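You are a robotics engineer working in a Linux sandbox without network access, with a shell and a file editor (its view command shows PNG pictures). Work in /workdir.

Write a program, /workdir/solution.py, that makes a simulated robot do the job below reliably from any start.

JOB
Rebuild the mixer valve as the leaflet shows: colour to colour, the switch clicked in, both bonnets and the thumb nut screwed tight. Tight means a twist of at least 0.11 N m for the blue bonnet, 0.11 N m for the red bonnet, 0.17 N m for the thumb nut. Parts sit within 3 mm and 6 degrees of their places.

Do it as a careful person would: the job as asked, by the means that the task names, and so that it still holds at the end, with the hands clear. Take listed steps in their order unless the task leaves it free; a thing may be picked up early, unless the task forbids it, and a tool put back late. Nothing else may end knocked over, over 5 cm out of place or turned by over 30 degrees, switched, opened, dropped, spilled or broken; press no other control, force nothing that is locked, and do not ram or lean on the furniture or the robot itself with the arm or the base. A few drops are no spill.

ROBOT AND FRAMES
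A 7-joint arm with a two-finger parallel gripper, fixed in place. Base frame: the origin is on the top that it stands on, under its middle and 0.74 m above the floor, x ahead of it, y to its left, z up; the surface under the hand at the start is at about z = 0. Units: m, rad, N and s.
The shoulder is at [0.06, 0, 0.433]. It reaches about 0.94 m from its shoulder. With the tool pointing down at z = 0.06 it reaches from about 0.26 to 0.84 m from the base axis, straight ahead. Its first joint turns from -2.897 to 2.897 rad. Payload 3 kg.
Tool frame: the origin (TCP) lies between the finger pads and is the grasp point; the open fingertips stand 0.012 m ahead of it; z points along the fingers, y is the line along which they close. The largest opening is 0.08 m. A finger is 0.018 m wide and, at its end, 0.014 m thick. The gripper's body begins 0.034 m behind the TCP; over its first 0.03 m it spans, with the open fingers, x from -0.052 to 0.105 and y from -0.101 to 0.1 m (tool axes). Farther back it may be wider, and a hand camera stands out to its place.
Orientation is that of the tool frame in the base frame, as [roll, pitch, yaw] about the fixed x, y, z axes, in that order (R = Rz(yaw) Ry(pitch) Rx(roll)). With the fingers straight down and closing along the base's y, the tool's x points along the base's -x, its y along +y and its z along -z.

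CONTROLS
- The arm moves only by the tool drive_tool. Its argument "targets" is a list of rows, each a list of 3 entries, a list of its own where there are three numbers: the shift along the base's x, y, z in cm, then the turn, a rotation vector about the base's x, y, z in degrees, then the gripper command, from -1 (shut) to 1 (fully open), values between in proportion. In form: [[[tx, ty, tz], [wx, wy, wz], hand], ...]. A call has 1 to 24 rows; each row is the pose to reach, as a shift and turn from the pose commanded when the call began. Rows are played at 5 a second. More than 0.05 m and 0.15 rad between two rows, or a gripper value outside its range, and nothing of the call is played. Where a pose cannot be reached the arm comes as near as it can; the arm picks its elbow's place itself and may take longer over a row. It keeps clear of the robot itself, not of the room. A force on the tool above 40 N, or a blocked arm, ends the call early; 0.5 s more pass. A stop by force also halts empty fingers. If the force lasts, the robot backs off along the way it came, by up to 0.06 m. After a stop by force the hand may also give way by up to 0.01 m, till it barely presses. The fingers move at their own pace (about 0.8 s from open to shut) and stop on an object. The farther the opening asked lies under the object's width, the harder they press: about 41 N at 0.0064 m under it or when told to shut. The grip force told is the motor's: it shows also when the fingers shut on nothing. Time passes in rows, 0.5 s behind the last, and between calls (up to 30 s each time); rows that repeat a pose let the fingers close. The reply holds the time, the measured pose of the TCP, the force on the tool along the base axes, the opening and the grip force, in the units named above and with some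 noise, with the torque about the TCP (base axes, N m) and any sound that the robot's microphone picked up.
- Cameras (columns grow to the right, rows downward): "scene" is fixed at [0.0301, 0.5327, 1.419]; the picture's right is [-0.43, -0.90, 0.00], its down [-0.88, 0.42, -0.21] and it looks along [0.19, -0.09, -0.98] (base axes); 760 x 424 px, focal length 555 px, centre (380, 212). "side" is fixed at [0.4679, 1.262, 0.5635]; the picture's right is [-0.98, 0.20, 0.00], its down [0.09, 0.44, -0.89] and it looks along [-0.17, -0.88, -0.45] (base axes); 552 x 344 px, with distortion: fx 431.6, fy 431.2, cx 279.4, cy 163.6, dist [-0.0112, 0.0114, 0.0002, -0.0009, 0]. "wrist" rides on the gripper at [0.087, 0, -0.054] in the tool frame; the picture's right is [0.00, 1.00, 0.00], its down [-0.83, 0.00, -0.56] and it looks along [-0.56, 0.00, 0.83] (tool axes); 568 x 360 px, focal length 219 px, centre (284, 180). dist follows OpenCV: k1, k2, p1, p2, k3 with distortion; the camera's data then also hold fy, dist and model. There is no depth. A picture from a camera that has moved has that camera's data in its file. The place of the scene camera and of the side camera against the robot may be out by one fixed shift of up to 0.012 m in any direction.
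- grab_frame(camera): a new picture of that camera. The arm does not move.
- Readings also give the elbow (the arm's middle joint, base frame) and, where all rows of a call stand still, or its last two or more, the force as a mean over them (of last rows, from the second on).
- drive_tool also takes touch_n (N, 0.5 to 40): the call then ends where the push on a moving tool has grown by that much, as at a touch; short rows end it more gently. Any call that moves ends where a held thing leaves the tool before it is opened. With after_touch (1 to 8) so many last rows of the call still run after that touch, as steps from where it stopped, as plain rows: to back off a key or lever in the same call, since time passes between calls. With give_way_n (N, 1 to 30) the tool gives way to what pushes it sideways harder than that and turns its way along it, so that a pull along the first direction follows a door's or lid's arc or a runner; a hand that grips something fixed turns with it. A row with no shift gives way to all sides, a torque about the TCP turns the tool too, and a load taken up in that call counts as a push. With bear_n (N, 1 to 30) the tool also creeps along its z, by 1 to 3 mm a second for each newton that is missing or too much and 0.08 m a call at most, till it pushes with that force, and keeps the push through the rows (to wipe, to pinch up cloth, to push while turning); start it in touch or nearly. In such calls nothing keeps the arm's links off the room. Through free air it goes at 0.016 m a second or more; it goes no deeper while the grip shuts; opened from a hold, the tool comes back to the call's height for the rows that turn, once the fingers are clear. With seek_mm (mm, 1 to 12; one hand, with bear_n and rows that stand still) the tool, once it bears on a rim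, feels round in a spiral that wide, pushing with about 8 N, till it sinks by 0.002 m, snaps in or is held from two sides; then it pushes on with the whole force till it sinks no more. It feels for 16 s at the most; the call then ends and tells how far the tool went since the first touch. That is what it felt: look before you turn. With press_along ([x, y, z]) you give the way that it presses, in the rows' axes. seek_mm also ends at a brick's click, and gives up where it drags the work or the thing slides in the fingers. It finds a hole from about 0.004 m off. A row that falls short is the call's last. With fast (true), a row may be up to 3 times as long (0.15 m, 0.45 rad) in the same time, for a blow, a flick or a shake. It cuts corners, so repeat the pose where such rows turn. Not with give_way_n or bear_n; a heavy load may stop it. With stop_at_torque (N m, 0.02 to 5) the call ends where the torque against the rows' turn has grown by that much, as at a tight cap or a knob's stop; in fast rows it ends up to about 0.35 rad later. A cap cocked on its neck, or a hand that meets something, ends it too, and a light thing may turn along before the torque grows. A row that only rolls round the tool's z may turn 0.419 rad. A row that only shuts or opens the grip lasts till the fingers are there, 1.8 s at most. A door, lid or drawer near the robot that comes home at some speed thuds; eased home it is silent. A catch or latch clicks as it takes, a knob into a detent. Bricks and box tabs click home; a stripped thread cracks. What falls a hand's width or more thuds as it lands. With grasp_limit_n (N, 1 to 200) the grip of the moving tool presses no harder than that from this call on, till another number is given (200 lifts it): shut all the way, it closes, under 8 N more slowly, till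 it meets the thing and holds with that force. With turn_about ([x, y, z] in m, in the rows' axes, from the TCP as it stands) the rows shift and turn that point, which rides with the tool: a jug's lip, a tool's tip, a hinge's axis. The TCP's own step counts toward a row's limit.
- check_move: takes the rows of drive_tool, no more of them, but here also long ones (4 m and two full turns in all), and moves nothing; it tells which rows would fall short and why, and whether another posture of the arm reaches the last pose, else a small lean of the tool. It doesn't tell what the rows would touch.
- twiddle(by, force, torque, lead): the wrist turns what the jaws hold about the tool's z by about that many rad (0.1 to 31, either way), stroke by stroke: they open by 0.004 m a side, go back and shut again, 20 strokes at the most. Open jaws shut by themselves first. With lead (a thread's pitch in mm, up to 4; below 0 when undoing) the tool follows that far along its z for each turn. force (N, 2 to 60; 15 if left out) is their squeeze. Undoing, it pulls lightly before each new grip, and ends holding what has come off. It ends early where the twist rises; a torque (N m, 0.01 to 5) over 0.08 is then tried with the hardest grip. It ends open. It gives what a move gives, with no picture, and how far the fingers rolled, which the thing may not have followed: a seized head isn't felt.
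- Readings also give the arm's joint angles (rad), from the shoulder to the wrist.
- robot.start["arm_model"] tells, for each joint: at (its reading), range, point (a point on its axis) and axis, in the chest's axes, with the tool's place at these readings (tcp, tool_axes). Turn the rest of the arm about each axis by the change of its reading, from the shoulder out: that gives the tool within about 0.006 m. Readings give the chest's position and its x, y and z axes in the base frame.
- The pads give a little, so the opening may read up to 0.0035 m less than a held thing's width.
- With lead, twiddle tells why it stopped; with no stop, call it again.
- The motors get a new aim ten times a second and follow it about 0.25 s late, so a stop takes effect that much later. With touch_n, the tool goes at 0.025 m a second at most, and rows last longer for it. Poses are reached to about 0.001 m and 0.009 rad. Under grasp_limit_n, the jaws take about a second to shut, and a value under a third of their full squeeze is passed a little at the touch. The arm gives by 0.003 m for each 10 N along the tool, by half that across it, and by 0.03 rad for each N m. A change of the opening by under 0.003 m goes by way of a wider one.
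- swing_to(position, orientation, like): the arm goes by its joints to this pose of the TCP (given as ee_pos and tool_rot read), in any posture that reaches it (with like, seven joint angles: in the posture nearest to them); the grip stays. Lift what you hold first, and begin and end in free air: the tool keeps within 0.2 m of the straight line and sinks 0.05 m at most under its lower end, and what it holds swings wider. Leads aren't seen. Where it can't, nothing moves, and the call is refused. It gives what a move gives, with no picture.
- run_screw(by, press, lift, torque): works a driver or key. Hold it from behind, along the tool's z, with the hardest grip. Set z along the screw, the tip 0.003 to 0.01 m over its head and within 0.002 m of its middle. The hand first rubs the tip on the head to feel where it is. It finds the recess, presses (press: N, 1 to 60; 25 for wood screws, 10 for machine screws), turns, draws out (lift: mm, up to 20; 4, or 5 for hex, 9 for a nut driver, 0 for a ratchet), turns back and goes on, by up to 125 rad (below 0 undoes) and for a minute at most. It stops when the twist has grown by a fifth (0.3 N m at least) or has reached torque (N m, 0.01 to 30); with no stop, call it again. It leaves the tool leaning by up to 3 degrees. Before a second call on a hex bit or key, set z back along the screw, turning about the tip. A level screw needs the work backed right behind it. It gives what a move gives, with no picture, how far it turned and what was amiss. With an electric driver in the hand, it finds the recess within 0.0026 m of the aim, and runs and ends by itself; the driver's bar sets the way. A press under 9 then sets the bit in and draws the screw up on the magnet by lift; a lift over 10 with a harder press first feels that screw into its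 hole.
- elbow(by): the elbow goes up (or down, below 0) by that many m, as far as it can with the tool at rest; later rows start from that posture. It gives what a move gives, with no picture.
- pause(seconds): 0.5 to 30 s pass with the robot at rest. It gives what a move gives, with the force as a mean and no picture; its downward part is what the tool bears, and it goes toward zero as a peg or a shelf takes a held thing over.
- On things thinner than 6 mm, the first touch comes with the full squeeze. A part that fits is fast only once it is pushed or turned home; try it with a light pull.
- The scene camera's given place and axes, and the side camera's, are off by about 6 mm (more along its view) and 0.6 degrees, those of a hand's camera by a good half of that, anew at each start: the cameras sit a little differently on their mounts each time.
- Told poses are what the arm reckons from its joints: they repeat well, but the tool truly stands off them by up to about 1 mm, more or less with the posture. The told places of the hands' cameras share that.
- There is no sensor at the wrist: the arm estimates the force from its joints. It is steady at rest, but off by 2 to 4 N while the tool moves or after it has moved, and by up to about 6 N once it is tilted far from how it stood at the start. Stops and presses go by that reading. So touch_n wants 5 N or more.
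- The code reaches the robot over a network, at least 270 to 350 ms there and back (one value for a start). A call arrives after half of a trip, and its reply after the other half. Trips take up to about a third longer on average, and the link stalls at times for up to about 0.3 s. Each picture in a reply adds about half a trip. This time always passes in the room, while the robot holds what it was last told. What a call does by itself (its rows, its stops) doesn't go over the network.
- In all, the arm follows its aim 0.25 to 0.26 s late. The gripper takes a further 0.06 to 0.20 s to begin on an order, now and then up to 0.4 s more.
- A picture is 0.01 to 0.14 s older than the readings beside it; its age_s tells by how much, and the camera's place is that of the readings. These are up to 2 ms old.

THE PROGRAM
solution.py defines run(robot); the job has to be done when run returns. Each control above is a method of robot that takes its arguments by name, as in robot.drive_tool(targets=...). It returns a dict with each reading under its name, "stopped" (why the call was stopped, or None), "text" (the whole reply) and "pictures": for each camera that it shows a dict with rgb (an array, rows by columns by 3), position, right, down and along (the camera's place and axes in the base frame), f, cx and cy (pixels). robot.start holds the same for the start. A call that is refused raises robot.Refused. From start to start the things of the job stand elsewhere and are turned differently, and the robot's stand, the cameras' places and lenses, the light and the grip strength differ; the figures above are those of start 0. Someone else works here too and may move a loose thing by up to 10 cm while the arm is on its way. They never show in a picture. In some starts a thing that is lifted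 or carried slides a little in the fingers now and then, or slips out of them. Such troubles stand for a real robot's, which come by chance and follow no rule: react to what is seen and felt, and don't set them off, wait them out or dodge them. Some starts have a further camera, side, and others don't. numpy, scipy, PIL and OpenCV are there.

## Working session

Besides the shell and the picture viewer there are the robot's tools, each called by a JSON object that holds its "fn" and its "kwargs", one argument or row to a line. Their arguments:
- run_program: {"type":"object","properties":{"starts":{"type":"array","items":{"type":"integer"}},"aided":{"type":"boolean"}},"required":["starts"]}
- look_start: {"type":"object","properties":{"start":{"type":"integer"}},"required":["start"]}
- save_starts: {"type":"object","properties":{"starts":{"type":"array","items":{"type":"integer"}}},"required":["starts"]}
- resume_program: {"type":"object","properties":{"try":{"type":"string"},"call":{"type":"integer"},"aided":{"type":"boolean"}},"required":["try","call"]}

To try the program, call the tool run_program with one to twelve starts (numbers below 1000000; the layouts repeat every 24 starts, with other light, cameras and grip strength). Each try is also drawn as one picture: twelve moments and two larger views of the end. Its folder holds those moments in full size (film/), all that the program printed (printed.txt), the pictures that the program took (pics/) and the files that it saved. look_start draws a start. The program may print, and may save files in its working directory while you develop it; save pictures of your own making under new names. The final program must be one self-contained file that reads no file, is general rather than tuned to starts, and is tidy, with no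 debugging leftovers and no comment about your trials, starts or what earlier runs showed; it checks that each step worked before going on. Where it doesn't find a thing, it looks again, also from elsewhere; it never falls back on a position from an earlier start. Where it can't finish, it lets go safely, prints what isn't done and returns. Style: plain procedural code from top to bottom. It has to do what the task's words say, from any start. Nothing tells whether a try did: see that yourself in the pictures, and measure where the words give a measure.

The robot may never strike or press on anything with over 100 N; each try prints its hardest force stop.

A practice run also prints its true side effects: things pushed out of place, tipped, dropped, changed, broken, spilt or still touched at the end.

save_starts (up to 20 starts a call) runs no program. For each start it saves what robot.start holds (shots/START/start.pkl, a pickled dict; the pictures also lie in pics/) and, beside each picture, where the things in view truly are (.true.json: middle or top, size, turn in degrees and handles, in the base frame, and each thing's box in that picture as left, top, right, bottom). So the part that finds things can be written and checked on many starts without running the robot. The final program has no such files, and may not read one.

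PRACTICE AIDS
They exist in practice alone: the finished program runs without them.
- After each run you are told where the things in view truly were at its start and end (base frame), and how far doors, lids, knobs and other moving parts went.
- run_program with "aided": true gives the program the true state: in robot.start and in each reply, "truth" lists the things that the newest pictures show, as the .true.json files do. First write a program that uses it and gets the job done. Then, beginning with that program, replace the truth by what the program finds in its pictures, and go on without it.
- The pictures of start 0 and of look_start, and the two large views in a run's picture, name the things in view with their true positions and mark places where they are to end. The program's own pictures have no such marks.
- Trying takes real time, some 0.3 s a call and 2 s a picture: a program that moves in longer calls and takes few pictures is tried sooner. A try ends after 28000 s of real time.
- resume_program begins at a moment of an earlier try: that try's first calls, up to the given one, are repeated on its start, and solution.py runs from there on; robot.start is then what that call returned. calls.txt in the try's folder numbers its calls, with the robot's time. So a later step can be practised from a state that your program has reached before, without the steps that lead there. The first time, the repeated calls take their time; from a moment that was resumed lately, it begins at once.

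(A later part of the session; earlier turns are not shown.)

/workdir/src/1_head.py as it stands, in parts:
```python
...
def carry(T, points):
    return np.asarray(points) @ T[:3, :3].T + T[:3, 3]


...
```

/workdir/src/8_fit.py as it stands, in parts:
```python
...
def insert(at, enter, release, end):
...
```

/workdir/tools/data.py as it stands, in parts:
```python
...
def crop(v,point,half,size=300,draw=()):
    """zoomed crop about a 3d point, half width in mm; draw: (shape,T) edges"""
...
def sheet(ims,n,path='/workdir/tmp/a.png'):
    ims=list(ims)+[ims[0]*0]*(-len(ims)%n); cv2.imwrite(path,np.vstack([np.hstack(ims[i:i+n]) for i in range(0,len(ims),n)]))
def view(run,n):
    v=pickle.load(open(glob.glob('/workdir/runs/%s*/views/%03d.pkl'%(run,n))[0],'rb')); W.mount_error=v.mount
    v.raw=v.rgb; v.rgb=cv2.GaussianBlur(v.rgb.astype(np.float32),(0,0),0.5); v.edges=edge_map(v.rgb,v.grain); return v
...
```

View /workdir/start0/pics/000_scene.png

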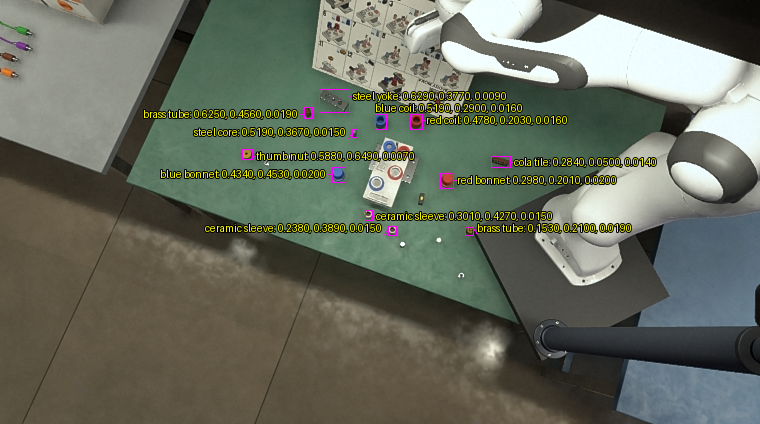

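```bash
cd /workdir; ls runs; ls runs/017*; cat runs/017*/dev.txt | cut -c1-260 | head -120
```

```text
002_start1
004_start0
005_start0
006_start0
007_start7
008_start24
008_start25
008_start26
008_start27
008_start28
008_start29
008_start30
008_start31
008_start32
008_start33
008_start34
008_start35
009_start36
009_start37
009_start38
009_start39
009_start40
009_start41
009_start42
009_start43
009_start44
009_start45
009_start46
009_start47
010_start0
011_start0
012_start0
013_start0
014_start0
015_start0
016_start0
017_start0
018_start0
019_start0
calls.txt
ck_10.pkl
ck_11.pkl
ck_12.pkl
ck_13.pkl
ck_14.pkl
ck_15.pkl
ck_16.pkl
ck_17.pkl
dev.txt
film
film.png
pics
printed.txt
solution.py
views
[384 762] == STEP 10 ('core', (-19.5, 0.0), 7, 0, 0)
[388 767]   there core [0.49 0.3  0.02] match 0.72 doubt 2.2
[391 771]   between [-0.29 -0.3   0.18] z 0.42 match 0.61
[392 772]   shut 10.8 40.8 [-0.7 -1.2 -0.2]
[393 772]   in hand [ 0.17  0.05 -0.01] match 0.62 foot [-0.16  0.13 33.13] axis [-0.68 -0.46] | free [-0.4   0.1  33.47] [-1.36 -0.19]
[394 775]   plans [(5, 5.4, 8.1), (11, 5.6, 7.0), (10, 4.5, 6.1), (6, 3.7, 5.2)]
[398 780]   in hand [-0.11  0.02  1.89] match 0.77 foot [-0.27  0.15 35.02] axis [-0.4  -0.41] | free [-1.89  0.03 34.87] [7.5  0.68]
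[398 780]   valve [-0.18 -0.35 -0.66  0.21] match 0.53
[400 784]   down [-1.16 -1.38  0.  ] False [-0.34 -0.76 -0.86] [1.2 0.7 1.3]
[401 784]   in hand [0.06 0.02 0.72] match 0.68 foot [-0.21  0.17 35.74] axis [-0.55 -0.39] | free [ 0.75 -0.17 35.73] [-3.24  3.05]
[404 787]   truth [('steel core', array([23.4, -2.4, 15.8]), 20), ('steel core', array([-19. ,  -0.9,  14.8]), 0)]
[404 787] == STEP 11 ('tube', (19.5, 0.0), 30, 7, 7)
[407 792]   there tube [ 0.5  -1.58 -0.05] match 0.66 doubt 6.2
[410 796]   between [-0.4   0.64  0.51] z -1.13 match 0.61
[411 798]   shut 16.2 40.8 [ 0.7 -1.1 -1. ]
[412 798]   in hand [-1.15  0.13  0.04] match 0.42 foot [-1.68  0.1  32.54] axis [ 2.14 -0.58] | free [-3.15 -0.03 33.48] [2.58 0.19]
[413 800]   plans [(3, 5.7, 8.2), (2, 5.7, 8.1), (8, 5.7, 7.9), (9, 5.7, 5.4)]
[417 806]   in hand [-0.65  0.17  0.42] match 0.50 foot [-2.33  0.27 32.96] axis [ 3.83 -0.35] | free [-2.46  0.22 32.74] [5.03 0.13]
[417 806]   valve [-0.2  -0.39 -0.55  0.12] match 0.60
[419 811]   down [-0.23  1.79  0.  ] True [ 0.32  2.34 28.06] [-0.6 -1.1 -1.1]
[420 815]   seek [ 0.92  2.44 22.36] [ 1.8 -0.6  0.9] 4.399999999999977 ['stopped in row 4: it sank and bears again, or is held from two sides; the commanded pose is now the measured one']
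[421 815]   in hand [ 1.37 -0.58  0.54] match 0.34 foot [-0.96 -0.31 33.5 ] axis [0.27 0.03] | free [ 3.18  0.33 29.49] [8.1  0.02]
[424 819]   truth [('brass tube', array([19.9, -0.3, 26.8]), 0), ('brass tube', array([ 243.1, -119.5,  -71.2]), 0)]
[424 819] == STEP 12 ('tube', (-19.5, 0.0), 30, 7, 7)
[424 819] restage tube [(8.2, 7.6, array([0.76, 0.55, 0.  , 2.56, 0.61, 0.92, 0.  ]), array([-0.77, -0.1 , -0.62]))]
[428 828]   there tube [-1.2  -0.49 -0.04] match 0.58 doubt 21.1
[431 832]   between [-0.58 -0.47  1.04] z -2.09 match 0.41
[432 833]   shut 16.2 41.2 [ 1.6 -1.8  2.3]
[433 833]   in hand [0.1  0.01 0.01] match 0.20 foot [-21.61  -0.23  20.67] axis [78.23  1.78] | free [-25.18   0.27  22.63] [78.21  0.4 ]
[437 839]   in hand [ 0.   -0.14 -0.58] match 0.62 foot [-21.6   -0.36  20.1 ] axis [79.28  1.59] | free [-26.19   0.56  20.22] [83.23 -0.99]
[439 843]   down None [ 0.46  0.26 -0.67] [ 1.2 -2.5  4.9]
[444 850]   there tube [-0.12  0.01 -0.06] match 0.59 doubt 2.8
[447 854]   between [-1.12  0.05  0.04] z 0.27 match 0.59
[448 856]   shut 16.0 41.2 [ 0.5 -0.3  0.1]
[449 856]   in hand [ 0.06  0.29 -0.01] match 0.54 foot [-1.    0.31 32.01] axis [-0.42 -1.2 ] | free [-1.6   0.33 32.79] [-1.63 -1.83]
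[450 858]   plans [(7, 5.6, 8.3), (0, 5.6, 7.4), (1, 5.6, 7.2), (6, 3.5, 4.7)]
[454 864]   in hand [-0.04  0.06  0.07] match 0.54 foot [-1.05  0.37 32.08] axis [-0.23 -1.27] | free [-0.9   0.38 31.87] [ 0.18 -1.21]
[454 864]   valve [-0.02  0.04 -0.76 -0.01] match 0.60
[456 869]   down [1.74 0.46 0.  ] True [ 1.95  0.96 29.5 ] [-0.5 -0.1 -0.8]
[457 887]   seek [2.95 0.46 8.6 ] [1.3 0.  9. ] 18.600000000000023 []
[458 887]   in hand [0.26 0.22 1.21] match 0.58 foot [-0.79  0.59 33.29] axis [-0.71 -2.34] | free [ 1.06  0.87 32.45] [-1.91 -3.51]
[461 892]   truth [('brass tube', array([19.9, -0.3, 26.8]), 0), ('brass tube', array([-18.3,  -0.2,  26.8]), 0)]
[461 892] == STEP 13 ('red coil', (19.5, 0.0), 45, 7, 7)
[461 892] restage red coil [(8.5, 9.4, array([ 0.6 ,  0.55, -0.1 ,  2.34, -0.48,  0.4 , -0.7 ]), array([ 0.02, -0.25, -0.97]))]
[465 901]   there red coil [-0.28  0.14 -0.13] match 0.55 doubt 15.8
[468 905]   between [ 0.13 -0.43  0.12] z -0.62 match 0.53
[469 907]   shut 28.7 41.0 [ 0.  -1.   0.7]
[470 907]   in hand [0.5  0.28 0.12] match 0.49 foot [-3.45  0.32 29.07] axis [25.05 -0.37] | free [-3.76  0.31 29.22] [25.24 -0.43]
[474 913]   in hand [-0.95 -0.15  0.27] match 0.60 foot [-4.4   0.17 29.34] axis [27.05  0.33] | free [-4.64  0.19 29.7 ] [25.24 -0.04]
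[476 917]   down None [ 0.31 -0.19 -0.88] [ 0.3 -0.9  0.3]
[481 923]   there red coil [ 0.77 -0.91 -0.32] match 0.64 doubt 7.2
[484 927]   between [-1.23 -0.29  0.78] z -0.77 match 0.61
[485 929]   shut 29.0 40.9 [ 0.3 -1.  -0.5]
[486 929]   in hand [-0.4   0.36  0.04] match 0.55 foot [-1.71  0.32 30.9 ] axis [ 1.47 -1.36] | free [-1.9   0.37 30.98] [ 2.01 -1.77]
[487 931]   plans [(4, 8.6, 10.7), (2, 7.9, 10.2), (9, 8.0, 10.1), (3, 6.9, 9.3)]
[491 936]   in hand [-0.49 -0.24  0.25] match 0.54 foot [-2.2   0.08 31.15] axis [ 2.35 -0.8 ] | free [-2.39 -0.2  31.3 ] [1.67 2.29]
[491 936]   valve [-0.21 -0.35 -0.81  0.12] match 0.62
[493 944]   down [1.79 0.19 0.  ] True [2.33 0.6  7.59] [-0.3 -1.9 -0.3]
[494 944]   in hand [ 0.43  0.33 -0.25] match 0.53 foot [-1.77  0.41 30.9 ] axis [ 1.09 -2.11] | free [-1.69  0.49 30.85] [ 1.24 -3.11]
[497 948]   truth [('red coil', array([18.5,  1.1, 23.8]), 0)]
[497 948] == STEP 14 ('blue coil', (-19.5, 0.0), 45, 7, 7)
[501 953]   there blue coil [-0.55  0.01 -0.26] match 0.73 doubt 5.4
[504 957]   between [-0.29 -0.34  0.35] z -1.03 match 0.61
[505 959]   shut 28.8 40.4 [ 0.9 -0.4 -0.2]
[506 959]   in hand [-1.44  0.25 -0.19] match 0.50 foot [-1.57  0.29 30.26] axis [ 2.1  -1.47] | free [-1.22  0.34 30.02] [ 2.18 -1.65]
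[507 961]   plans [(3, 6.7, 9.2), (7, 4.4, 6.8), (8, 4.2, 6.5), (2, 3.4, 3.9)]
[511 966]   in hand [ 0.14  0.03 -0.08] match 0.61 foot [-1.42  0.32 30.18] axis [ 1.87 -1.21] | free [-1.37  0.27 30.15] [ 1.92 -0.52]
[511 966]   valve [-0.04 -0.27 -0.47  0.11] match 0.67
[513 974]   down [ 0.72 -1.65  0.  ] True [ 0.84 -1.46  7.62] [ 0.7 -0.6  0.4]
[514 974]   in hand [-0.07 -0.1  -0.05] match 0.54 foot [-1.49  0.22 30.14] axis [ 2.34 -1.03] | free [-1.38  0.22 30.03] [ 2.84 -0.54]
[517 978]   truth [('blue coil', array([-18.3,   1.2,  23.8]), 0)]
[517 978] == STEP 15 ('yoke', (0, 0), 50, 27, 27)
[517 978] restage yoke [(6.1, 5.9, array([ 0.62,  0.88, -0.02,  1.69, -0.13,  0.6 ,  0.12]), array([ 0.03, -0.09, -1.  ]))]
[520 986]   there yoke [-0.2  -0.2   0.08] match 0.71 doubt 0.4
[523 990]   between [ 0.29 -0.58 -0.1 ] z -0.27 match 0.67
[524 992]   shut 25.8 40.9 [ 0.2 -0.9  1.6]
[525 992]   in hand [-1.83 -0.06 -0.35] match 0.65 foot [-30.2    1.46  17.18] axis [ 4.1  -5.46] | free [-30.03   1.29  17.09] [ 3.98 -4.  ]
[528 996]   in hand [-0.04 -0.06 -0.07] match 0.72 foot [-30.24   1.39  17.11] axis [ 3.68 -4.58] | free [-30.36   1.33  17.17] [ 3.73 -4.11]
[530 1000]   down None [-0.2   0.52 -1.44] [ 0.9 -0.3  1.5]
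[535 1006]   there yoke [-1.33 -1.3  -0.56] match 0.70 doubt 1.5
[538 1010]   between [ 0.33 -0.    0.45] z -0.55 match 0.65
[539 1012]   shut 25.8 41.4 [-0.1 -0.2  0.3]
[540 1012]   in hand [ 0.05  0.33 -0.09] match 0.62 foot [ 0.37  0.3  16.4 ] axis [ 0.14 -0.46] | free [ 0.49  0.32 16.31] [ 0.05 -0.57]
[541 1014]   plans [(1, 4.0, 6.6), (0, 4.0, 5.7)]
[545 1019]   in hand [-0.61 -0.07  0.37] match 0.74 foot [-0.25  0.22 16.77] axis [0.28 0.48] | free [-0.38  0.18 16.86] [0.39 0.79]
[545 1019]   valve [-0.34 -0.2  -0.64  0.23] match 0.58
[547 1026]   down [ 1.55 -0.91  0.  ] False [ 1.67 -0.25 27.34] [-0.8  1.2  3.2]
[548 1026]   in hand [-0.12 -0.06  0.04] match 0.73 foot [-0.36  0.17 16.81] axis [0.45 0.72] | free [-0.37  0.14 16.81] [0.44 0.95]
[551 1030]   truth [('steel yoke', array([-0.6,  0.5, 36.8]), 0)]
[551 1030] == STEP 16 ('nut', (0, 0), 62, 44, 44)
[551 1030] restage nut [(6.6, 4.9, array([ 0.89,  1.26, -0.01,  1.14,  0.  ,  0.25,  0.01]), array([ 0.3 ,  0.36, -0.88]))]
[554 1037]   there nut [ 0.32  0.17 -0.15] match 0.74 doubt 2.0
[557 1041]   between [-0.06 -0.11 -0.49] z 0.37 match 0.65
[558 1043]   shut 23.900000000000002 40.6 [ 1.  -0.2 -1.4]
[559 1043]   in hand [-0.28  0.37  0.08] match 0.60 foot [ 6.42  0.37 16.17] axis [-46.93   0.21] | free [ 4.92  0.29 17.24] [-46.52   0.25]
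[562 1049]   in hand [-0.12 -0.23  0.26] match 0.67 foot [ 6.31  0.14 16.44] axis [-47.75   0.23] | free [ 4.34  0.17 17.81] [-47.25   0.41]
[564 1053]   down None [-0.13  0.04 -0.36] [-0.8  0.3 -0.2]
[569 1060]   there nut [-0.06 -0.8  -0.08] match 0.61 doubt 5.8
[572 1064]   between [-1.05  0.11  0.06] z -0.24 match 0.61
[573 1066]   shut 23.5 41.0 [ 0.  -1.3 -1. ]
[574 1066]   in hand [-0.73  0.27  0.04] match 0.67 foot [-1.56  0.2  16.  ] axis [0.21 0.44] | free [-2.32  0.19 16.46] [0.83 0.39]
[575 1068]   plans [(4, 4.5, 7.0), (10, 4.5, 6.8), (5, 3.9, 6.3), (9, 3.9, 6.2)]
[578 1072]   in hand [-0.26  0.03  0.3 ] match 0.77 foot [-1.81  0.24 16.3 ] axis [-1.33  0.5 ] | free [-3.85  0.24 17.57] [ 1.37 -0.35]
[578 1072]   valve [-0.77 -0.39 -0.83  0.31] match 0.65
[579 1078]   down True [-0.06 -0.33 50.96] [ 0.2 -0.6 -0.3] ["stopped in row 20: the force on the tool changed by as much as was asked; the commanded pose now lies on the row's line, as far along as the tool got"]
[581 1120]   twiddle None [ 0.85  0.8  49.4 ] [ 0.  -0.9 -0.5] 37.900000000000006 0.393 ['fingers rolled: 10.001', 'strokes: 5']
[583 1163]   twiddle None [ 0.86  0.85 47.53] [ 0.3 -1.  -0.4] 37.900000000000006 0.88 ['fingers rolled: 10.001', 'strokes: 5']
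[585 1206]   twiddle None [ 1.02  0.52 45.67] [-0.8 -0.3 -0.7] 37.900000000000006 1.468 ['fingers rolled: 10.001', 'strokes: 4']
[587 1255]   twiddle the twist at the wrist rose to the torque asked for [ 0.74  0.68 43.63] [-0.3  0.1 -0.7] 37.699999999999996 0.719 ['fingers rolled: 8.552', 'strokes: 5', 'stopped: the twist at the wrist rose to the torque asked for']
[591 1259]   truth [('thumb nut', array([ 0.1, -0.2, 51.8]), 0)]
[591 1259] == STEP 17 ('tile', (0.0, -133.1), 7.7, 0, 0)
[591 1259] restage tile [(11.7, 8.7, array([ 0.35,  0.41,  0.  ,  2.72, -0.46,  0.58, -0.02]), array([-0.37, -0.39, -0.84]))]
[595 1267]   there tile [-0.76  0.27 -0.01] match 0.64 doubt 11.6
[598 1271]   between [-0.76  0.47 -0.05] z -1.00 match 0.48
[599 1272]   shut 9.4 41.5 [ 0.1 -1.4  2.5]
[600 1272]   in hand [-0.47  0.41  0.16] match 0.55 foot [-8.56  0.25 24.27] axis [53.06 -0.74] | free [-8.83  0.71 24.48] [53.05 -2.75]
```

```bash
cd /workdir; tail -12 runs/017*/dev.txt | cut -c1-260; cat runs/015*/dev.txt | cut -c1-250; cat runs/016*/dev.txt | cut -c1-330; ls runs/016*/pics | head -3; ls pics
```

```text
[579 1078]   down True [-0.06 -0.33 50.96] [ 0.2 -0.6 -0.3] ["stopped in row 20: the force on the tool changed by as much as was asked; the commanded pose now lies on the row's line, as far along as the tool got"]
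[581 1120]   twiddle None [ 0.85  0.8  49.4 ] [ 0.  -0.9 -0.5] 37.900000000000006 0.393 ['fingers rolled: 10.001', 'strokes: 5']
[583 1163]   twiddle None [ 0.86  0.85 47.53] [ 0.3 -1.  -0.4] 37.900000000000006 0.88 ['fingers rolled: 10.001', 'strokes: 5']
[585 1206]   twiddle None [ 1.02  0.52 45.67] [-0.8 -0.3 -0.7] 37.900000000000006 1.468 ['fingers rolled: 10.001', 'strokes: 4']
[587 1255]   twiddle the twist at the wrist rose to the torque asked for [ 0.74  0.68 43.63] [-0.3  0.1 -0.7] 37.699999999999996 0.719 ['fingers rolled: 8.552', 'strokes: 5', 'stopped: the twist at the wrist rose to the torque asked for']
[591 1259]   truth [('thumb nut', array([ 0.1, -0.2, 51.8]), 0)]
[591 1259] == STEP 17 ('tile', (0.0, -133.1), 7.7, 0, 0)
[591 1259] restage tile [(11.7, 8.7, array([ 0.35,  0.41,  0.  ,  2.72, -0.46,  0.58, -0.02]), array([-0.37, -0.39, -0.84]))]
[595 1267]   there tile [-0.76  0.27 -0.01] match 0.64 doubt 11.6
[598 1271]   between [-0.76  0.47 -0.05] z -1.00 match 0.48
[599 1272]   shut 9.4 41.5 [ 0.1 -1.4  2.5]
[600 1272]   in hand [-0.47  0.41  0.16] match 0.55 foot [-8.56  0.25 24.27] axis [53.06 -0.74] | free [-8.83  0.71 24.48] [53.05 -2.75]
[14 23] valve [409.22 297.9   90.23] -134.88 [ 0.42 -1.27 -2.1   0.32  0.11 -0.11] [ 1.42 -0.66 -2.88  0.56 -0.29 -0.74] 0.676164896904995
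[34 55] survey 17 [] (7.5, 'tube')
[34 55] missing []
[34 55] == STEP 0 ('switch', (-22.0, -48.0), 6.5, 0, 0)
[34 55] restage switch [(9.8, 9.2, array([ 0.91,  0.45,  0.  ,  2.75,  0.03, -0.06, -0.09]), array([-0., -0., -1.]))]
[37 89]   there switch [-0.    0.34 -0.2 ] match 0.72 doubt 9.0
[40 93]   between [-0.84 -0.4   1.41] z -1.25 match 0.67
[41 95]   shut 27.2 40.5 [ 0.2 -1.3 -0.8]
[42 95]   in hand [-0.84  0.15 -0.02] match 0.69 foot [-3.07  0.24 21.96] axis [ 2.81 -0.29] | free [-3.72  0.14 22.47] [2.72 0.12]
[45 100]   in hand [-0.29  0.03  0.03] match 0.69 foot [-3.37  0.27 21.99] axis [ 3.41 -0.15] | free [-4.02  0.18 22.59] [2.54 0.17]
[47 104]   down None [-0.11  0.26 -0.43] [ 1.3 -1.2 -0.3]
[52 112]   there switch [-1.31 -2.58 -0.05] match 0.64 doubt 18.7
[55 116]   between [-0.71  0.13  0.62] z -0.47 match 0.61
[56 118]   shut 11.1 41.0 [ 0.3 -0.7  0. ]
[57 118]   in hand [-0.11 -0.13  0.08] match 0.48 foot [-0.79 -0.17 24.04] axis [-0.06 -0.96] | free [-1.8  -0.03 25.14] [-1.17 -1.65]
[58 120]   plans [(0, 3.4, 3.6), (1, 2.9, 2.3)]
[62 128]   in hand [0.06 0.22 0.48] match 0.46 foot [-0.73  0.05 24.52] axis [-1.06 -1.23] | free [-1.6  -0.05 25.1 ] [-0.86 -0.61]
[62 128]   valve [ 0.01  0.25  0.14 -0.15] match 0.63
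[64 131]   enter None [ 0.29  0.36 -2.72] [ 2.5 -3.1  0.5] 
[65 133]   in False [ 0.39 -0.04 -1.22] [ 1.1 -6.3  2.8] snap
[66 135]   push stopped in row 7: the force on the tool changed by as much as was asked; the commanded pose now lies on the row's line, as far along as the tool got [-0.01  0.26 -1.12] [ 0.3 -1.1  0.3] time_s: 135.4
ee_pos: [0.3904, 0.3492, 0.114]
tool_rot: [-3.129, 0.011, 2.372]
contact_force: [0.3, -1.1, 0.3]
ft_torque: [0.09, -0.17, 0.13]
grip_width: 0.0111
grip_force: 41.2
joint angles: [0.84, 0.487, -0.023, 2.407, 0.0, 0.262, 1.59]
elbow: [0.2091, 0.163, 0.6739]
joints allow a turn about the tool's z of: [1.222, -6.109]
chest position: [0.0001, -0.0, 0.433]
chest axes: [[1.0, 0.0, 0.0], [0.0, 1.0, 0.0], [0.0, 0.0, 1.0]]
heard: pop
stopped in row 7: the force on the tool changed by as much as was asked; the commanded pose now lies on the row's line, as far along as the tool got
[71 140]   truth []
[71 140] == STEP 1 ('sleeve', (17.0, -58.0), 10.6, 0, 0)
[71 140] restage sleeve [(8.5, 8.1, array([ 1.25,  0.65, -0.05,  2.12, -0.7 ,  0.79, -0.49]), array([ 0.36, -0.41, -0.84]))]
[75 154]   there sleeve [-0.51 -0.67 -0.07] match 0.63 doubt 2.0
[78 158]   between [-0.56 -0.33  0.18] z -1.71 match 0.64
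[79 160]   shut 18.1 41.3 [ 0.8 -1.4  1.4]
[80 160]   in hand [0. 0. 0.] match 0.00 foot [-12.5   -0.    24.82] axis [54.81  0.03] | free [-12.5   -0.    24.82] [54.81  0.03]
[83 164]   in hand [ 0.02  0.26 -0.27] match 0.61 foot [-12.48   0.25  24.54] axis [55.09 -0.26] | free [-12.1    0.33  24.18] [55.28 -0.37]
[85 168]   down None [-0.1  -0.16 -0.92] [ 1.7 -1.2 -0.6]
[90 174]   there sleeve [-0.73 -0.38 -0.15] match 0.66 doubt 1.9
[93 178]   between [-0.76 -0.11  0.88] z -0.82 match 0.64
[94 180]   shut 17.9 41.8 [ 0.3 -1.2 -0.2]
[95 180]   in hand [-0.6   0.19  0.04] match 0.61 foot [-1.19  0.12 29.04] axis [0.77 0.83] | free [-1.61  0.16 29.38] [0.63 0.69]
[96 182]   plans [(3, 6.4, 9.2), (2, 6.4, 9.0), (8, 6.4, 8.5), (9, 6.4, 8.2)]
[100 188]   in hand [-0.15 -0.03  0.12] match 0.64 foot [-1.35  0.09 29.16] axis [0.6  0.98] | free [-1.59  0.07 29.37] [0.28 1.22]
[100 188]   valve [-0.36 -0.46 -0.25  0.21] match 0.56
[102 192]   enter None [ 0.09  0.74 -2.76] [ 0.7 -1.3 -0.4] 
[103 194]   in False [ 0.19  0.34 -0.86] [ 0.5 -2.4  1.6] 
[107 198]   truth [('ceramic sleeve', array([ 17.6, -59. ,  14.8])), ('ceramic sleeve', array([  56.3, -185.6,  -75.2]))]
[107 198] == STEP 2 ('sleeve', (-17.0, -100.1), 10.6, 0, 0)
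[107 198] restage sleeve [(8.5, 10.2, array([ 1.12,  0.49, -0.  ,  2.58, -0.14,  0.03,  0.79]), array([ 0.02,  0.03, -1.  ]))]
[111 207]   there sleeve [ 0.32  0.54 -0.1 ] match 0.65 doubt 8.4
[114 211]   between [-0.35  0.13  0.18] z -0.94 match 0.65
[115 213]   shut 17.9 41.1 [ 0.2 -0.9  0.7]
[116 213]   in hand [-0.63  0.17 -0.03] match 0.59 foot [-2.58  0.02 26.78] axis [-1.99  0.82] | free [-2.65  0.02 26.8 ] [-1.79  0.8 ]
[119 217]   in hand [-0.26  0.    0.11] match 0.67 foot [-2.84  0.02 26.89] axis [-1.62  0.85] | free [-2.98  0.02 26.99] [-1.73  0.78]
[121 221]   down None [ 0.67 -0.08 -0.93] [ 0.3 -1.  -1.8]
[126 227]   there sleeve [-1.47 -1.11 -0.13] match 0.66 doubt 7.1
[129 231]   between [-1.09 -0.05  0.88] z -0.71 match 0.67
[130 233]   shut 18.2 41.2 [ 0.6 -0.3  0.5]
[131 233]   in hand [-0.75  0.09  0.08] match 0.64 foot [-1.69  0.03 28.96] axis [1.5  0.59] | free [-2.09  0.   29.25] [1.52 0.76]
[132 235]   plans [(4, 6.3, 9.1), (3, 6.3, 9.1), (6, 6.3, 8.8), (7, 6.3, 8.6)]
[135 240]   in hand [-0.25  0.08  0.12] match 0.67 foot [-1.93  0.11 29.08] axis [1.76 0.44] | free [-2.17  0.11 29.29] [1.48 0.42]
[135 240]   valve [-0.3  -0.34  0.31  0.03] match 0.63
[137 244]   enter None [ 0.88 -0.3  -3.32] [ 0.  -1.1 -1.1] 
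[138 246]   in False [ 0.78 -0.3  -1.12] [ 0.1 -1.2  2.8] 
[142 249]   truth [('ceramic sleeve', array([ 17.6, -59. ,  14.8])), ('ceramic sleeve', array([ -17.1, -100.6,   14.8]))]
[142 249] == STEP 3 ('piston', (17.0, -58.0), 30, 22.5, 0)
[145 254]   there piston [ 0.08  0.3  -0.01] match 0.67 doubt 4.2
[148 258]   between [ 0.57  0.23 -0.26] z -0.91 match 0.61
[149 260]   shut 10.6 41.4 [ 0.6 -1.8  0.1]
[150 260]   in hand [-0.54  0.36 -0.  ] match 0.44 foot [-0.    0.32 20.65] axis [1.36 0.17] | free [-4.34  0.2  22.9 ] [6.63 0.14]
[151 262]   plans [(4, 1.1, -4.8), (3, 1.1, -4.8), (5, 1.1, -4.9), (2, 1.1, -5.0)]
[154 266]   in hand [ 0.2  -0.02 -1.65] match 0.62 foot [ 0.2  0.3 19. ] axis [ 0.59 -0.03] | free [-4.06  0.33 23.47] [-8.22 -0.8 ]
[154 266]   valve [-0.43 -0.12 -0.26  0.2 ] match 0.58
[156 270]   enter None [ 0.05 -0.15 -2.22] [-0.2 -0.6  0.7] 
[157 272]   in False [-0.05 -0.05 23.68] [ 1.1 -0.8  0.8] 
[161 275]   truth [('white piston', array([-268.8,  -93. ,  -81.2])), ('white piston', array([ 17.6, -59. ,   8.8]))]
[161 275] == STEP 4 ('piston', (-17.0, -100.1), 30, 22.5, 0)
[164 280]   there piston [ 1.03 -0.56 -0.04] match 0.75 doubt 2.2
[167 284]   between [-0.43  0.11 -0.12] z -0.76 match 0.61
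[168 286]   shut 10.5 41.0 [ 0.5 -1.3  0.5]
[169 286]   in hand [-0.68 -0.36 -0.02] match 0.27 foot [-1.21 -0.35 20.85] axis [ 1.18 -0.01] | free [-5.11  0.47 22.89] [ 6.94 -0.7 ]
[170 288]   plans [(3, 1.3, -4.2), (4, 1.3, -4.2), (5, 1.3, -4.2), (6, 1.3, -4.2)]
[173 293]   in hand [-0.05  0.5  -1.29] match 0.56 foot [-1.26  0.15 19.56] axis [ 1.34 -0.45] | free [-6.23  0.15 24.53] [-7.17  1.41]
[173 293]   valve [-0.03 -0.12 -0.34  0.01] match 0.63
[175 297]   enter None [-0.09 -0.5  -2.62] [-0.3 -0.6  0.2] 
[176 298]   in False [ 0.11 -0.4  23.18] [ 0.1 -0.8  0.8] 
[180 302]   truth [('white piston', array([ -18.5, -100.6,    8.8])), ('white piston', array([ 17.6, -59. ,   8.8]))]
[180 302] == STEP 5 ('spring', (17.0, -58.0), 30, 21.5, 18)
[180 302] restage spring [(8.0, 7.5, array([ 1.6 ,  0.4 , -0.02,  2.74, -0.05,  0.38, -3.16]), array([ 0.03, -0.37, -0.93]))]
[183 311]   there spring [ 0.25  0.57 -0.05] match 0.53 doubt 11.0
[186 315]   between [-1.09  0.24  0.51] z -0.94 match 0.49
[187 317]   shut 10.8 41.2 [ 0.8 -1.7  1.5]
[188 317]   in hand [ 0.34 -0.3  -0.03] match 0.32 foot [ 5.46 -0.28 18.59] axis [-37.99  -0.5 ] | free [-0.91  0.47 22.83] [-37.71  -2.82]
[191 321]   in hand [-0.34 -0.29 -0.41] match 0.53 foot [ 5.11 -0.57 18.18] axis [-37.58  -0.07] | free [ 2.75  0.57 19.73] [-36.68  -1.75]
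[193 325]   down None [ 0.09  0.02 -1.02] [-0.2 -1.5  1.4]
[198 331]   there spring [0.07 0.74 0.  ] match 0.76 doubt 1.0
[201 336]   between [-0.    0.59  0.85] z 0.13 match 0.62
[202 337]   shut 10.6 40.9 [ 0.5 -0.9  0.9]
[203 337]   in hand [-0.1  -0.01  0.04] match 0.48 foot [-0.1   0.06 23.  ] axis [ 0.39 -0.16] | free [-2.2   0.04 24.45] [ 0.71 -0.22]
[204 340]   plans [(3, 2.5, 0.7), (2, 2.5, 0.7), (1, 2.5, 0.5), (0, 2.5, 0.3)]
[207 344]   in hand [ 0.07 -0.25 13.78] match 0.41 foot [-0.04 -0.19 36.78] axis [0.12 0.24] | free [-0.52 -0.34 38.04] [-5.36  1.02]
[207 344]   valve [-0.04  0.29  0.37 -0.18] match 0.57
[209 348]   enter None [-0.07  0.01 -3.65] [ 0.  -1.3  1.1] 
[210 349]   in False [ 0.03  0.11 20.95] [-0.2 -0.2 -0.5] 
[214 353]   truth [('flow spring', array([-317. , -126.8,  -81.2])), ('flow spring', array([ 16.9, -59.7,  26.8]))]
[214 353] == STEP 6 ('spring', (-17.0, -100.1), 30, 21.5, 18)
[217 360]   there spring [-0.5   0.39 -0.01] match 0.60 doubt 12.6
[220 363]   between [-0.39 -0.73  1.06] z -0.89 match 0.56
[221 365]   shut 10.9 40.8 [-0.1  0.3  0.4]
[222 365]   in hand [-0.04  0.04 -0.01] match 0.57 foot [-0.37  0.05 23.04] axis [-0.25 -0.38] | free [ 0.39  0.35 22.45] [ 0.28 -3.56]
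[223 368]   plans [(5, 2.5, 0.4), (4, 2.5, 0.4), (3, 2.5, 0.4), (2, 2.5, 0.4)]
[226 373]   in hand [-0.02  0.3  12.89] match 0.49 foot [-0.38  0.36 35.93] axis [-0.24 -0.77] | free [-1.77  0.59 37.34] [-0.25 -3.24]
[226 373]   valve [-0.19  0.12  0.08 -0.33] match 0.58
[228 376]   enter None [ 0.16 -0.69 -3.54] [0.1 0.5 0. ] 
[229 378]   in False [ 0.36 -0.29 21.56] [-1.7  0.  -0.1] 
[233 382]   truth [('flow spring', array([ -13.6, -101.3,   34.8])), ('flow spring', array([ 16.9, -59.7,  26.8]))]
[233 382] end
[180 302] == STEP 5 ('spring', (17.0, -58.0), 30, 21.5, 18)
[180 302] restage spring [(8.0, 7.5, array([ 1.6 ,  0.4 , -0.02,  2.74, -0.05,  0.38, -3.16]), array([ 0.03, -0.37, -0.93]))]
[183 310]   there spring [ 0.65  0.72 -0.05] match 0.58 doubt 8.2
[186 314]   between [ 0.07  0.39 -0.09] z -0.50 match 0.51
[187 316]   shut 10.8 41.1 [ 1.5 -1.7  0.8]
[188 316]   in hand [-0.61  0.44  0.08] match 0.49 foot [ 5.62  0.43 18.11] axis [-36.96  -0.57] | free [ 3.1   1.07 19.97] [-37.53  -4.07]
[191 320]   in hand [-0.04  0.18  0.37] match 0.61 foot [ 5.58  0.62 18.47] axis [-36.62  -0.69] | free [ 1.37  0.11 21.31] [-36.44   1.63]
[193 324]   down None [ 0.12 -0.36 -0.57] [ 0.4 -1.4  1.3]
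[198 331]   there spring [-0.77  0.78 -0.  ] match 0.67 doubt 0.2
[201 335]   between [-0.77 -0.04  0.88] z -0.41 match 0.61
[202 336]   shut 10.6 41.1 [ 1.2 -1.   0.4]
[203 336]   in hand [-0.52  0.25  0.  ] match 0.54 foot [-1.25  0.27 22.8 ] axis [ 0.63 -0.66] | free [-2.47  0.53 23.54] [ 1.69 -2.48]
[204 339]   plans [(3, 2.2, -0.3), (2, 2.2, -0.3), (1, 2.2, -0.5), (0, 2.2, -0.8)]
[207 342]   in hand [-0.19  0.07  1.21] match 0.59 foot [-1.44  0.34 24.02] axis [ 1.3 -0.6] | free [-2.23  0.26 24.48] [1.74 1.25]
[207 342]   valve [-0.07  0.09  0.28 -0.18] match 0.56
[225 368]   probe x -2.4: z-3.6 l-2.1 F-0/1 | -1.6: z-3.6 l-1.2 F-1/0 | -0.8: z-3.0 l-1.2 F-1/0 | 0.8: z-2.0 l1.0 F-0/3 | 1.6: z-2.4 l1.8 F-1/3 | 2.4: z-2.1 l2.7 F-1/3
[243 393]   probe y -2.4: z-2.3 l-2.3 F1/3 | -1.6: z-2.3 l-1.2 F1/4 | -0.8: z-3.1 l-0.9 F1/-1 | 0.8: z-3.3 l1.1 F1/-0 | 1.6: z-2.1 l1.9 F0/3 | 2.4: z-2.1 l2.7 F2/4
[243 393]   plans [(3, 3.4, 4.7), (2, 3.4, 4.5), (1, 3.4, 4.3), (0, 3.4, 4.1)]
[246 395]   in hand [-0.02 -0.31  1.12] match 0.55 foot [-1.45  0.03 25.14] axis [1.28 0.21] | free [-1.48 -0.22 25.13] [0.9  2.29]
[246 395]   valve [-0.11  0.1   0.12 -0.16] match 0.57
[248 399]   enter None [-0.6  -0.03 -2.88] [-0.7 -1.   0.4] 
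[249 400]   in False [-0.7  -0.03 21.42] [ 0.4 -1.6 -1.2] 
[253 404]   truth [('flow spring', array([-317. , -126.8,  -81.2])), ('flow spring', array([ 16.9, -58.2,  26.8]))]
[253 404] == STEP 6 ('spring', (-17.0, -100.1), 30, 21.5, 18)
[256 410]   there spring [ 3.2   1.96 -0.  ] match 0.56 doubt 2.6
[259 414]   between [ 1.74 -0.91  4.69] z -0.41 match 0.52
[260 416]   shut 10.6 40.9 [ 0.5 -0.9 -0.1]
[261 416]   in hand [-0.03  0.29  0.01] match 0.49 foot [ 1.78  0.27 26.7 ] axis [-0.22 -0.81] | free [-3.05  0.11 29.32] [ 7.05 -3.75]
[262 418]   plans [(2, 6.1, 8.5), (5, 6.1, 8.5), (3, 6.1, 8.5), (4, 6.1, 8.5)]
[265 423]   in hand [ 0.   -0.05 -0.75] match 0.61 foot [ 1.78  0.23 25.95] axis [-0.21 -0.41] | free [-1.19  0.14 26.68] [11.86  0.61]
[265 423]   valve [ 0.09  0.03 -0.4  -0.09] match 0.66
[267 427]   enter None [ 0.23  0.03 -2.45] [-0.1 -0.5 -0.1] 
[268 429]   in False [ 0.13  0.13 22.25] [ 0.6 -0.6 -0.1] 
[272 433]   truth [('flow spring', array([ -17.8, -101.3,   26.8])), ('flow spring', array([ 16.9, -58.2,  26.8]))]
[272 433] == STEP 7 ('red bonnet', (17.0, -58.0), 38, 0, 0)
[276 438]   there red bonnet [-0.23  0.32  0.07] match 0.48 doubt 6.1
[279 442]   between [ 0.96  0.54 -0.88] z 1.29 match 0.43
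[280 444]   shut 26.700000000000003 41.2 [-0.6 -1.  -0.3]
[281 444]   in hand [ 0.31  0.35 -0.06] match 0.39 foot [ 1.23  0.36 36.96] axis [-0.42  0.5 ] | free [ 1.57  0.4  36.58] [-0.64  0.36]
[282 446]   plans [(3, 7.0, 9.6), (7, 7.0, 9.5), (2, 7.0, 9.4), (8, 7.0, 9.3)]
[286 451]   in hand [-0.22 -0.17 -0.29] match 0.52 foot [ 1.01  0.19 36.67] axis [0.08 0.54] | free [ 0.98  0.2  36.68] [0.22 0.28]
[286 451]   valve [-0.31  0.   -0.45  0.25] match 0.60
[288 456]   down None [ 0.37  0.3  14.27] [ 0.2 -0.8 -0.4] []
[289 458]   down stopped in row 7: the force on the tool changed by as much as was asked; the commanded pose now lies on the row's line, as far along as the tool got [-0.73 -0.4  11.07] [-1.1 -0.5  0.3] ["stopped in row 7: the force on the tool changed by as much as was asked; the commanded pose now lies on the row's line, as fa
[291 490]   twiddle None [-0.97 -0.8   8.13] [ 0.4 -1.2 -0.3] 42.1 1.246 ['fingers rolled: 7.994', 'strokes: 4']
[293 530]   twiddle None [-1.53 -1.15  5.28] [ 0.8 -0.4  0. ] 42.1 0.131 ['fingers rolled: 7.994', 'strokes: 4']
[295 558]   twiddle the twist at the wrist rose to the torque asked for [-0.96 -0.78  4.03] [ 0.2 -1.7  1. ] 42.8 0.049 ['fingers rolled: 2.513', 'strokes: 4', 'stopped: the twist at the wrist rose to the torque asked for']
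[299 561]   truth [('red bonnet', array([ 16.9, -58.2,  22.8]))]
[299 561] == STEP 8 ('blue bonnet', (-17.0, -100.1), 38, 0, 0)
[303 569]   there blue bonnet [-0.53 -0.41 -0.08] match 0.47 doubt 7.3
[306 573]   between [-0.02 -0.11  0.58] z -1.14 match 0.43
[307 575]   shut 26.5 41.1 [ 0.4 -0.4  0.4]
[308 575]   in hand [ 0.08  0.45 -0.01] match 0.41 foot [ 0.03  0.45 38.57] axis [-0.39 -3.11] | free [ 0.03  0.57 38.55] [-0.32 -3.56]
[309 577]   plans [(3, 7.0, 9.6), (2, 7.0, 9.4), (6, 6.9, 9.2), (1, 7.0, 9.2)]
[312 581]   in hand [ 0.17 -0.21 -0.1 ] match 0.53 foot [ 0.2   0.25 38.47] axis [-1.88 -2.95] | free [-0.04  0.05 39.07] [-5.3  -0.44]
[312 581]   valve [ 0.3  -0.09 -0.34 -0.04] match 0.70
[314 586]   down stopped in row 10: the force on the tool changed by as much as was asked; the commanded pose now lies on the row's line, as far along as the tool got [ 0.19  0.49 18.5 ] [-0.3 -0.9  0.7] ["stopped in row 10: the force on the tool changed by as much as was asked; the commanded pose now lies on the row's line, as 
[315 590]   down stopped in row 16: the force on the tool changed by as much as was asked; the commanded pose now lies on the row's line, as far along as the tool got [-0.11  1.29  8.7 ] [-0.1 -0.7  1.2] ["stopped in row 16: the force on the tool changed by as much as was asked; the commanded pose now lies on the row's line, as 
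[317 621]   twiddle None [0.5  0.56 5.89] [-0.8 -1.  -0.3] 41.9 -0.119 ['fingers rolled: 7.994', 'strokes: 4']
[319 653]   twiddle None [0.41 0.82 3.22] [ 0.3 -0.3  1.1] 41.9 1.401 ['fingers rolled: 7.994', 'strokes: 4']
[321 680]   twiddle the twist at the wrist rose to the torque asked for [0.99 1.1  1.96] [ 0.5 -0.9  0.3] 42.0 0.33 ['fingers rolled: 2.723', 'strokes: 3', 'stopped: the twist at the wrist rose to the torque asked for']
[325 683]   truth [('blue bonnet', array([ -17.1, -100.6,   22.8]))]
[325 683] == STEP 9 ('core', (19.5, 0.0), 7, 0, 0)
[328 687]   there core [-0.13  0.07 -0.02] match 0.47 doubt 24.4
[331 691]   between [-1.09  0.02  0.83] z -1.11 match 0.53
[332 693]   shut 10.8 41.4 [ 0.2 -1.3 -0.7]
[333 693]   in hand [-0.87  0.22  0.01] match 0.50 foot [-2.04  0.35 34.03] axis [ 2.24 -0.31] | free [-4.15  0.23 35.07] [4.28 0.39]
[334 695]   plans [(6, 5.6, 8.2), (7, 5.6, 8.0), (0, 5.8, 7.1), (1, 5.5, 4.5)]
[338 701]   in hand [ 0.38 -0.12 -0.06] match 0.62 foot [-1.65  0.23 33.98] axis [ 1.18 -0.08] | free [-1.62  0.21 34.01] [0.68 0.26]
[338 701]   valve [-0.65 -0.21 -0.67  0.42] match 0.53
[356 726]   probe x -2.4: z1.7 l-2.7 F4/13 | -1.6: z0.2 l-1.6 F3/8 | -0.8: z-3.2 l-1.1 F0/0 | 0.8: z-3.3 l0.4 F-0/0 | 1.6: z-2.8 l0.6 F-3/1 | 2.4: z-3.0 l1.7 F-2/2
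[374 750]   probe y -2.4: z1.2 l-1.8 F1/8 | -1.6: z0.7 l-1.2 F0/10 | -0.8: z0.1 l-0.6 F-0/8 | 0.8: z0.3 l0.5 F-2/11 | 1.6: z0.4 l1.0 F-3/8 | 2.4: z1.1 l1.7 F-2/10
[374 750]   plans [(6, 5.7, 8.6), (7, 5.7, 8.5), (0, 5.9, 7.6), (1, 5.7, 5.2)]
[377 753]   in hand [0.18 0.01 1.97] match 0.60 foot [-1.48  0.24 35.94] axis [0.76 0.07] | free [-0.52  0.33 35.02] [1.64 0.2 ]
[377 753]   valve [-0.39 -0.12 -0.81  0.31] match 0.53
[379 757]   enter None [-0.17  0.62 -2.62] [0.8 0.3 0.4] 
[380 758]   in False [ 0.13  0.72 -1.02] [-1.3 -1.8  4.1] 
[384 762]   truth [('steel core', array([19.2, -1. , 14.8])), ('steel core', array([  93. , -212.6,  -75.2]))]
[384 762] end
211_wrist.json
211_wrist.png
215_wrist.json
```

```bash
cd /workdir; cat runs/017*/printed.txt | cut -c1-400 | tail -30; cat shots/0/pics/000_wrist.true.json | head -60
```

```text
Traceback (most recent call last):
  File "solution.py", line 1258, in run
    fetch(part)
    ~~~~~^^^^^^
  File "solution.py", line 1162, in fetch
    restage(part)
    ~~~~~~~^^^^^^
  File "solution.py", line 1172, in restage
    put_down()
    ~~~~~~~~^^
  File "solution.py", line 1144, in put_down
    travel(shifted(plan.pose, plan.way * HOVER), plan.joints)
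    ~~~~~~^^^^^^^^^^^^^^^^^^^^^^^^^^^^^^^^^^^^^^^^^^^^^^^^^^^
  File "solution.py", line 464, in travel
    raise Trouble(f"the arm stopped on its way: {stopped}")
<run_path>.Trouble: the arm stopped on its way: the held thing left the tool; the commanded pose is now the measured one
{"time_s": 0.0, "things": [{"name": "ceramic sleeve", "centre": [0.301, 0.427, 0.015], "size": [0.019, 0.019, 0.03], "yaw": -117.0, "tilt": 0, "foot_top_z": [0.0, 0.03]}, {"name": "white piston", "centre": [0.533, 0.554, 0.009], "size": [0.012, 0.012, 0.018], "yaw": -100.0, "tilt": 0, "foot_top_z": [0.0, 0.018], "box": [473, 109, 485, 117]}, {"name": "flow spring", "centre": [0.543, 0.612, 0.009], "size": [0.012, 0.011, 0.018], "yaw": -104.0, "tilt": 0, "foot_top_z": [0.0, 0.018], "box": [498, 114, 511, 122]}, {"name": "steel core", "centre": [0.519, 0.367, 0.015], "size": [0.012, 0.012, 0.03], "yaw": -145.0, "tilt": 0, "foot_top_z": [0.0, 0.03], "box": [385, 102, 397, 112]}, {"name": "brass tube", "centre": [0.625, 0.456, 0.019], "size": [0.017, 0.017, 0.038], "yaw": -106.0, "tilt": 0, "foot_top_z": [0.0, 0.038], "box": [410, 148, 425, 161]}, {"name": "blue coil", "centre": [0.519, 0.29, 0.016], "size": [0.03, 0.03, 0.032], "yaw": -161.0, "tilt": 0, "foot_top_z": [0.0, 0.032], "box": [343, 97, 362, 117]}, {"name": "ceramic sleeve", "centre": [0.238, 0.389, 0.015], "size": [0.019, 0.019, 0.03], "yaw": -104.0, "tilt": 0, "foot_top_z": [0.0, 0.03]}, {"name": "white piston", "centre": [0.165, 0.292, 0.009], "size": [0.012, 0.012, 0.018], "yaw": -166.0, "tilt": 0, "foot_top_z": [0.0, 0.018]}, {"name": "steel core", "centre": [0.193, 0.382, 0.015], "size": [0.012, 0.012, 0.03], "yaw": -135.0, "tilt": 0, "foot_top_z": [0.0, 0.03]}, {"name": "brass tube", "centre": [0.153, 0.21, 0.019], "size": [0.017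, 0.017, 0.038], "yaw": -132.0, "tilt": 0, "foot_top_z": [0.0, 0.038]}, {"name": "red coil", "centre": [0.478, 0.203, 0.016], "size": [0.03, 0.03, 0.032], "yaw": -158.0, "tilt": 0, "foot_top_z": [0.0, 0.032], "box": [302, 74, 319, 95]}, {"name": "steel yoke", "centre": [0.629, 0.377, 0.009], "size": [0.078, 0.026, 0.017], "yaw": -145.0, "tilt": 0, "foot_top_z": [0.0, 0.017], "box": [368, 137, 394, 171]}, {"name": "cola tile", "centre": [0.284, 0.05, 0.014], "size": [0.044, 0.01, 0.028], "yaw": -133.0, "tilt": 0, "foot_top_z": [0.0, 0.028]}, {"name": "blue bonnet", "centre": [0.434, 0.453, 0.02], "size": [0.033, 0.033, 0.04], "yaw": -151.0, "tilt": 0, "foot_top_z": [0.0, 0.04], "box": [437, 47, 470, 69]}, {"name": "red bonnet", "centre": [0.298, 0.201, 0.02], "size": [0.033, 0.033, 0.04], "yaw": -102.0, "tilt": 0, "foot_top_z": [0.0, 0.04]}, {"name": "thumb nut", "centre": [0.588, 0.649, 0.007], "size": [0.025, 0.025, 0.014], "yaw": -164.0, "tilt": 0, "foot_top_z": [0.0, 0.014], "box": [502, 132, 518, 145]}]}
```

```bash
cd /workdir; cat > /tmp/v.py <<'E'
import sys; sys.path.insert(0,'/workdir/tools')
from data import *
import glob,os
ims=[];seen={}
for run in ('015','016','017'):
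    for f in sorted(glob.glob('/workdir/runs/%s*/views/*.pkl'%run)):
        v=view(run,int(os.path.basename(f)[:3]))
        if v.held and abs(v.grip[2,2])>0.99 and v.tool[2,3]>110 and seen.get(v.held,0)<1:
            seen[v.held]=1
            ims.append(crop(v,carry(v.tool@v.grip,[0,0,10]),26,330))
print(list(seen)); sheet(ims,4)
E
python3 /tmp/v.py
```

```text
['switch', 'sleeve', 'piston', 'spring', 'red bonnet', 'blue bonnet', 'core', 'tube', 'red coil', 'blue coil', 'yoke', 'nut']
```

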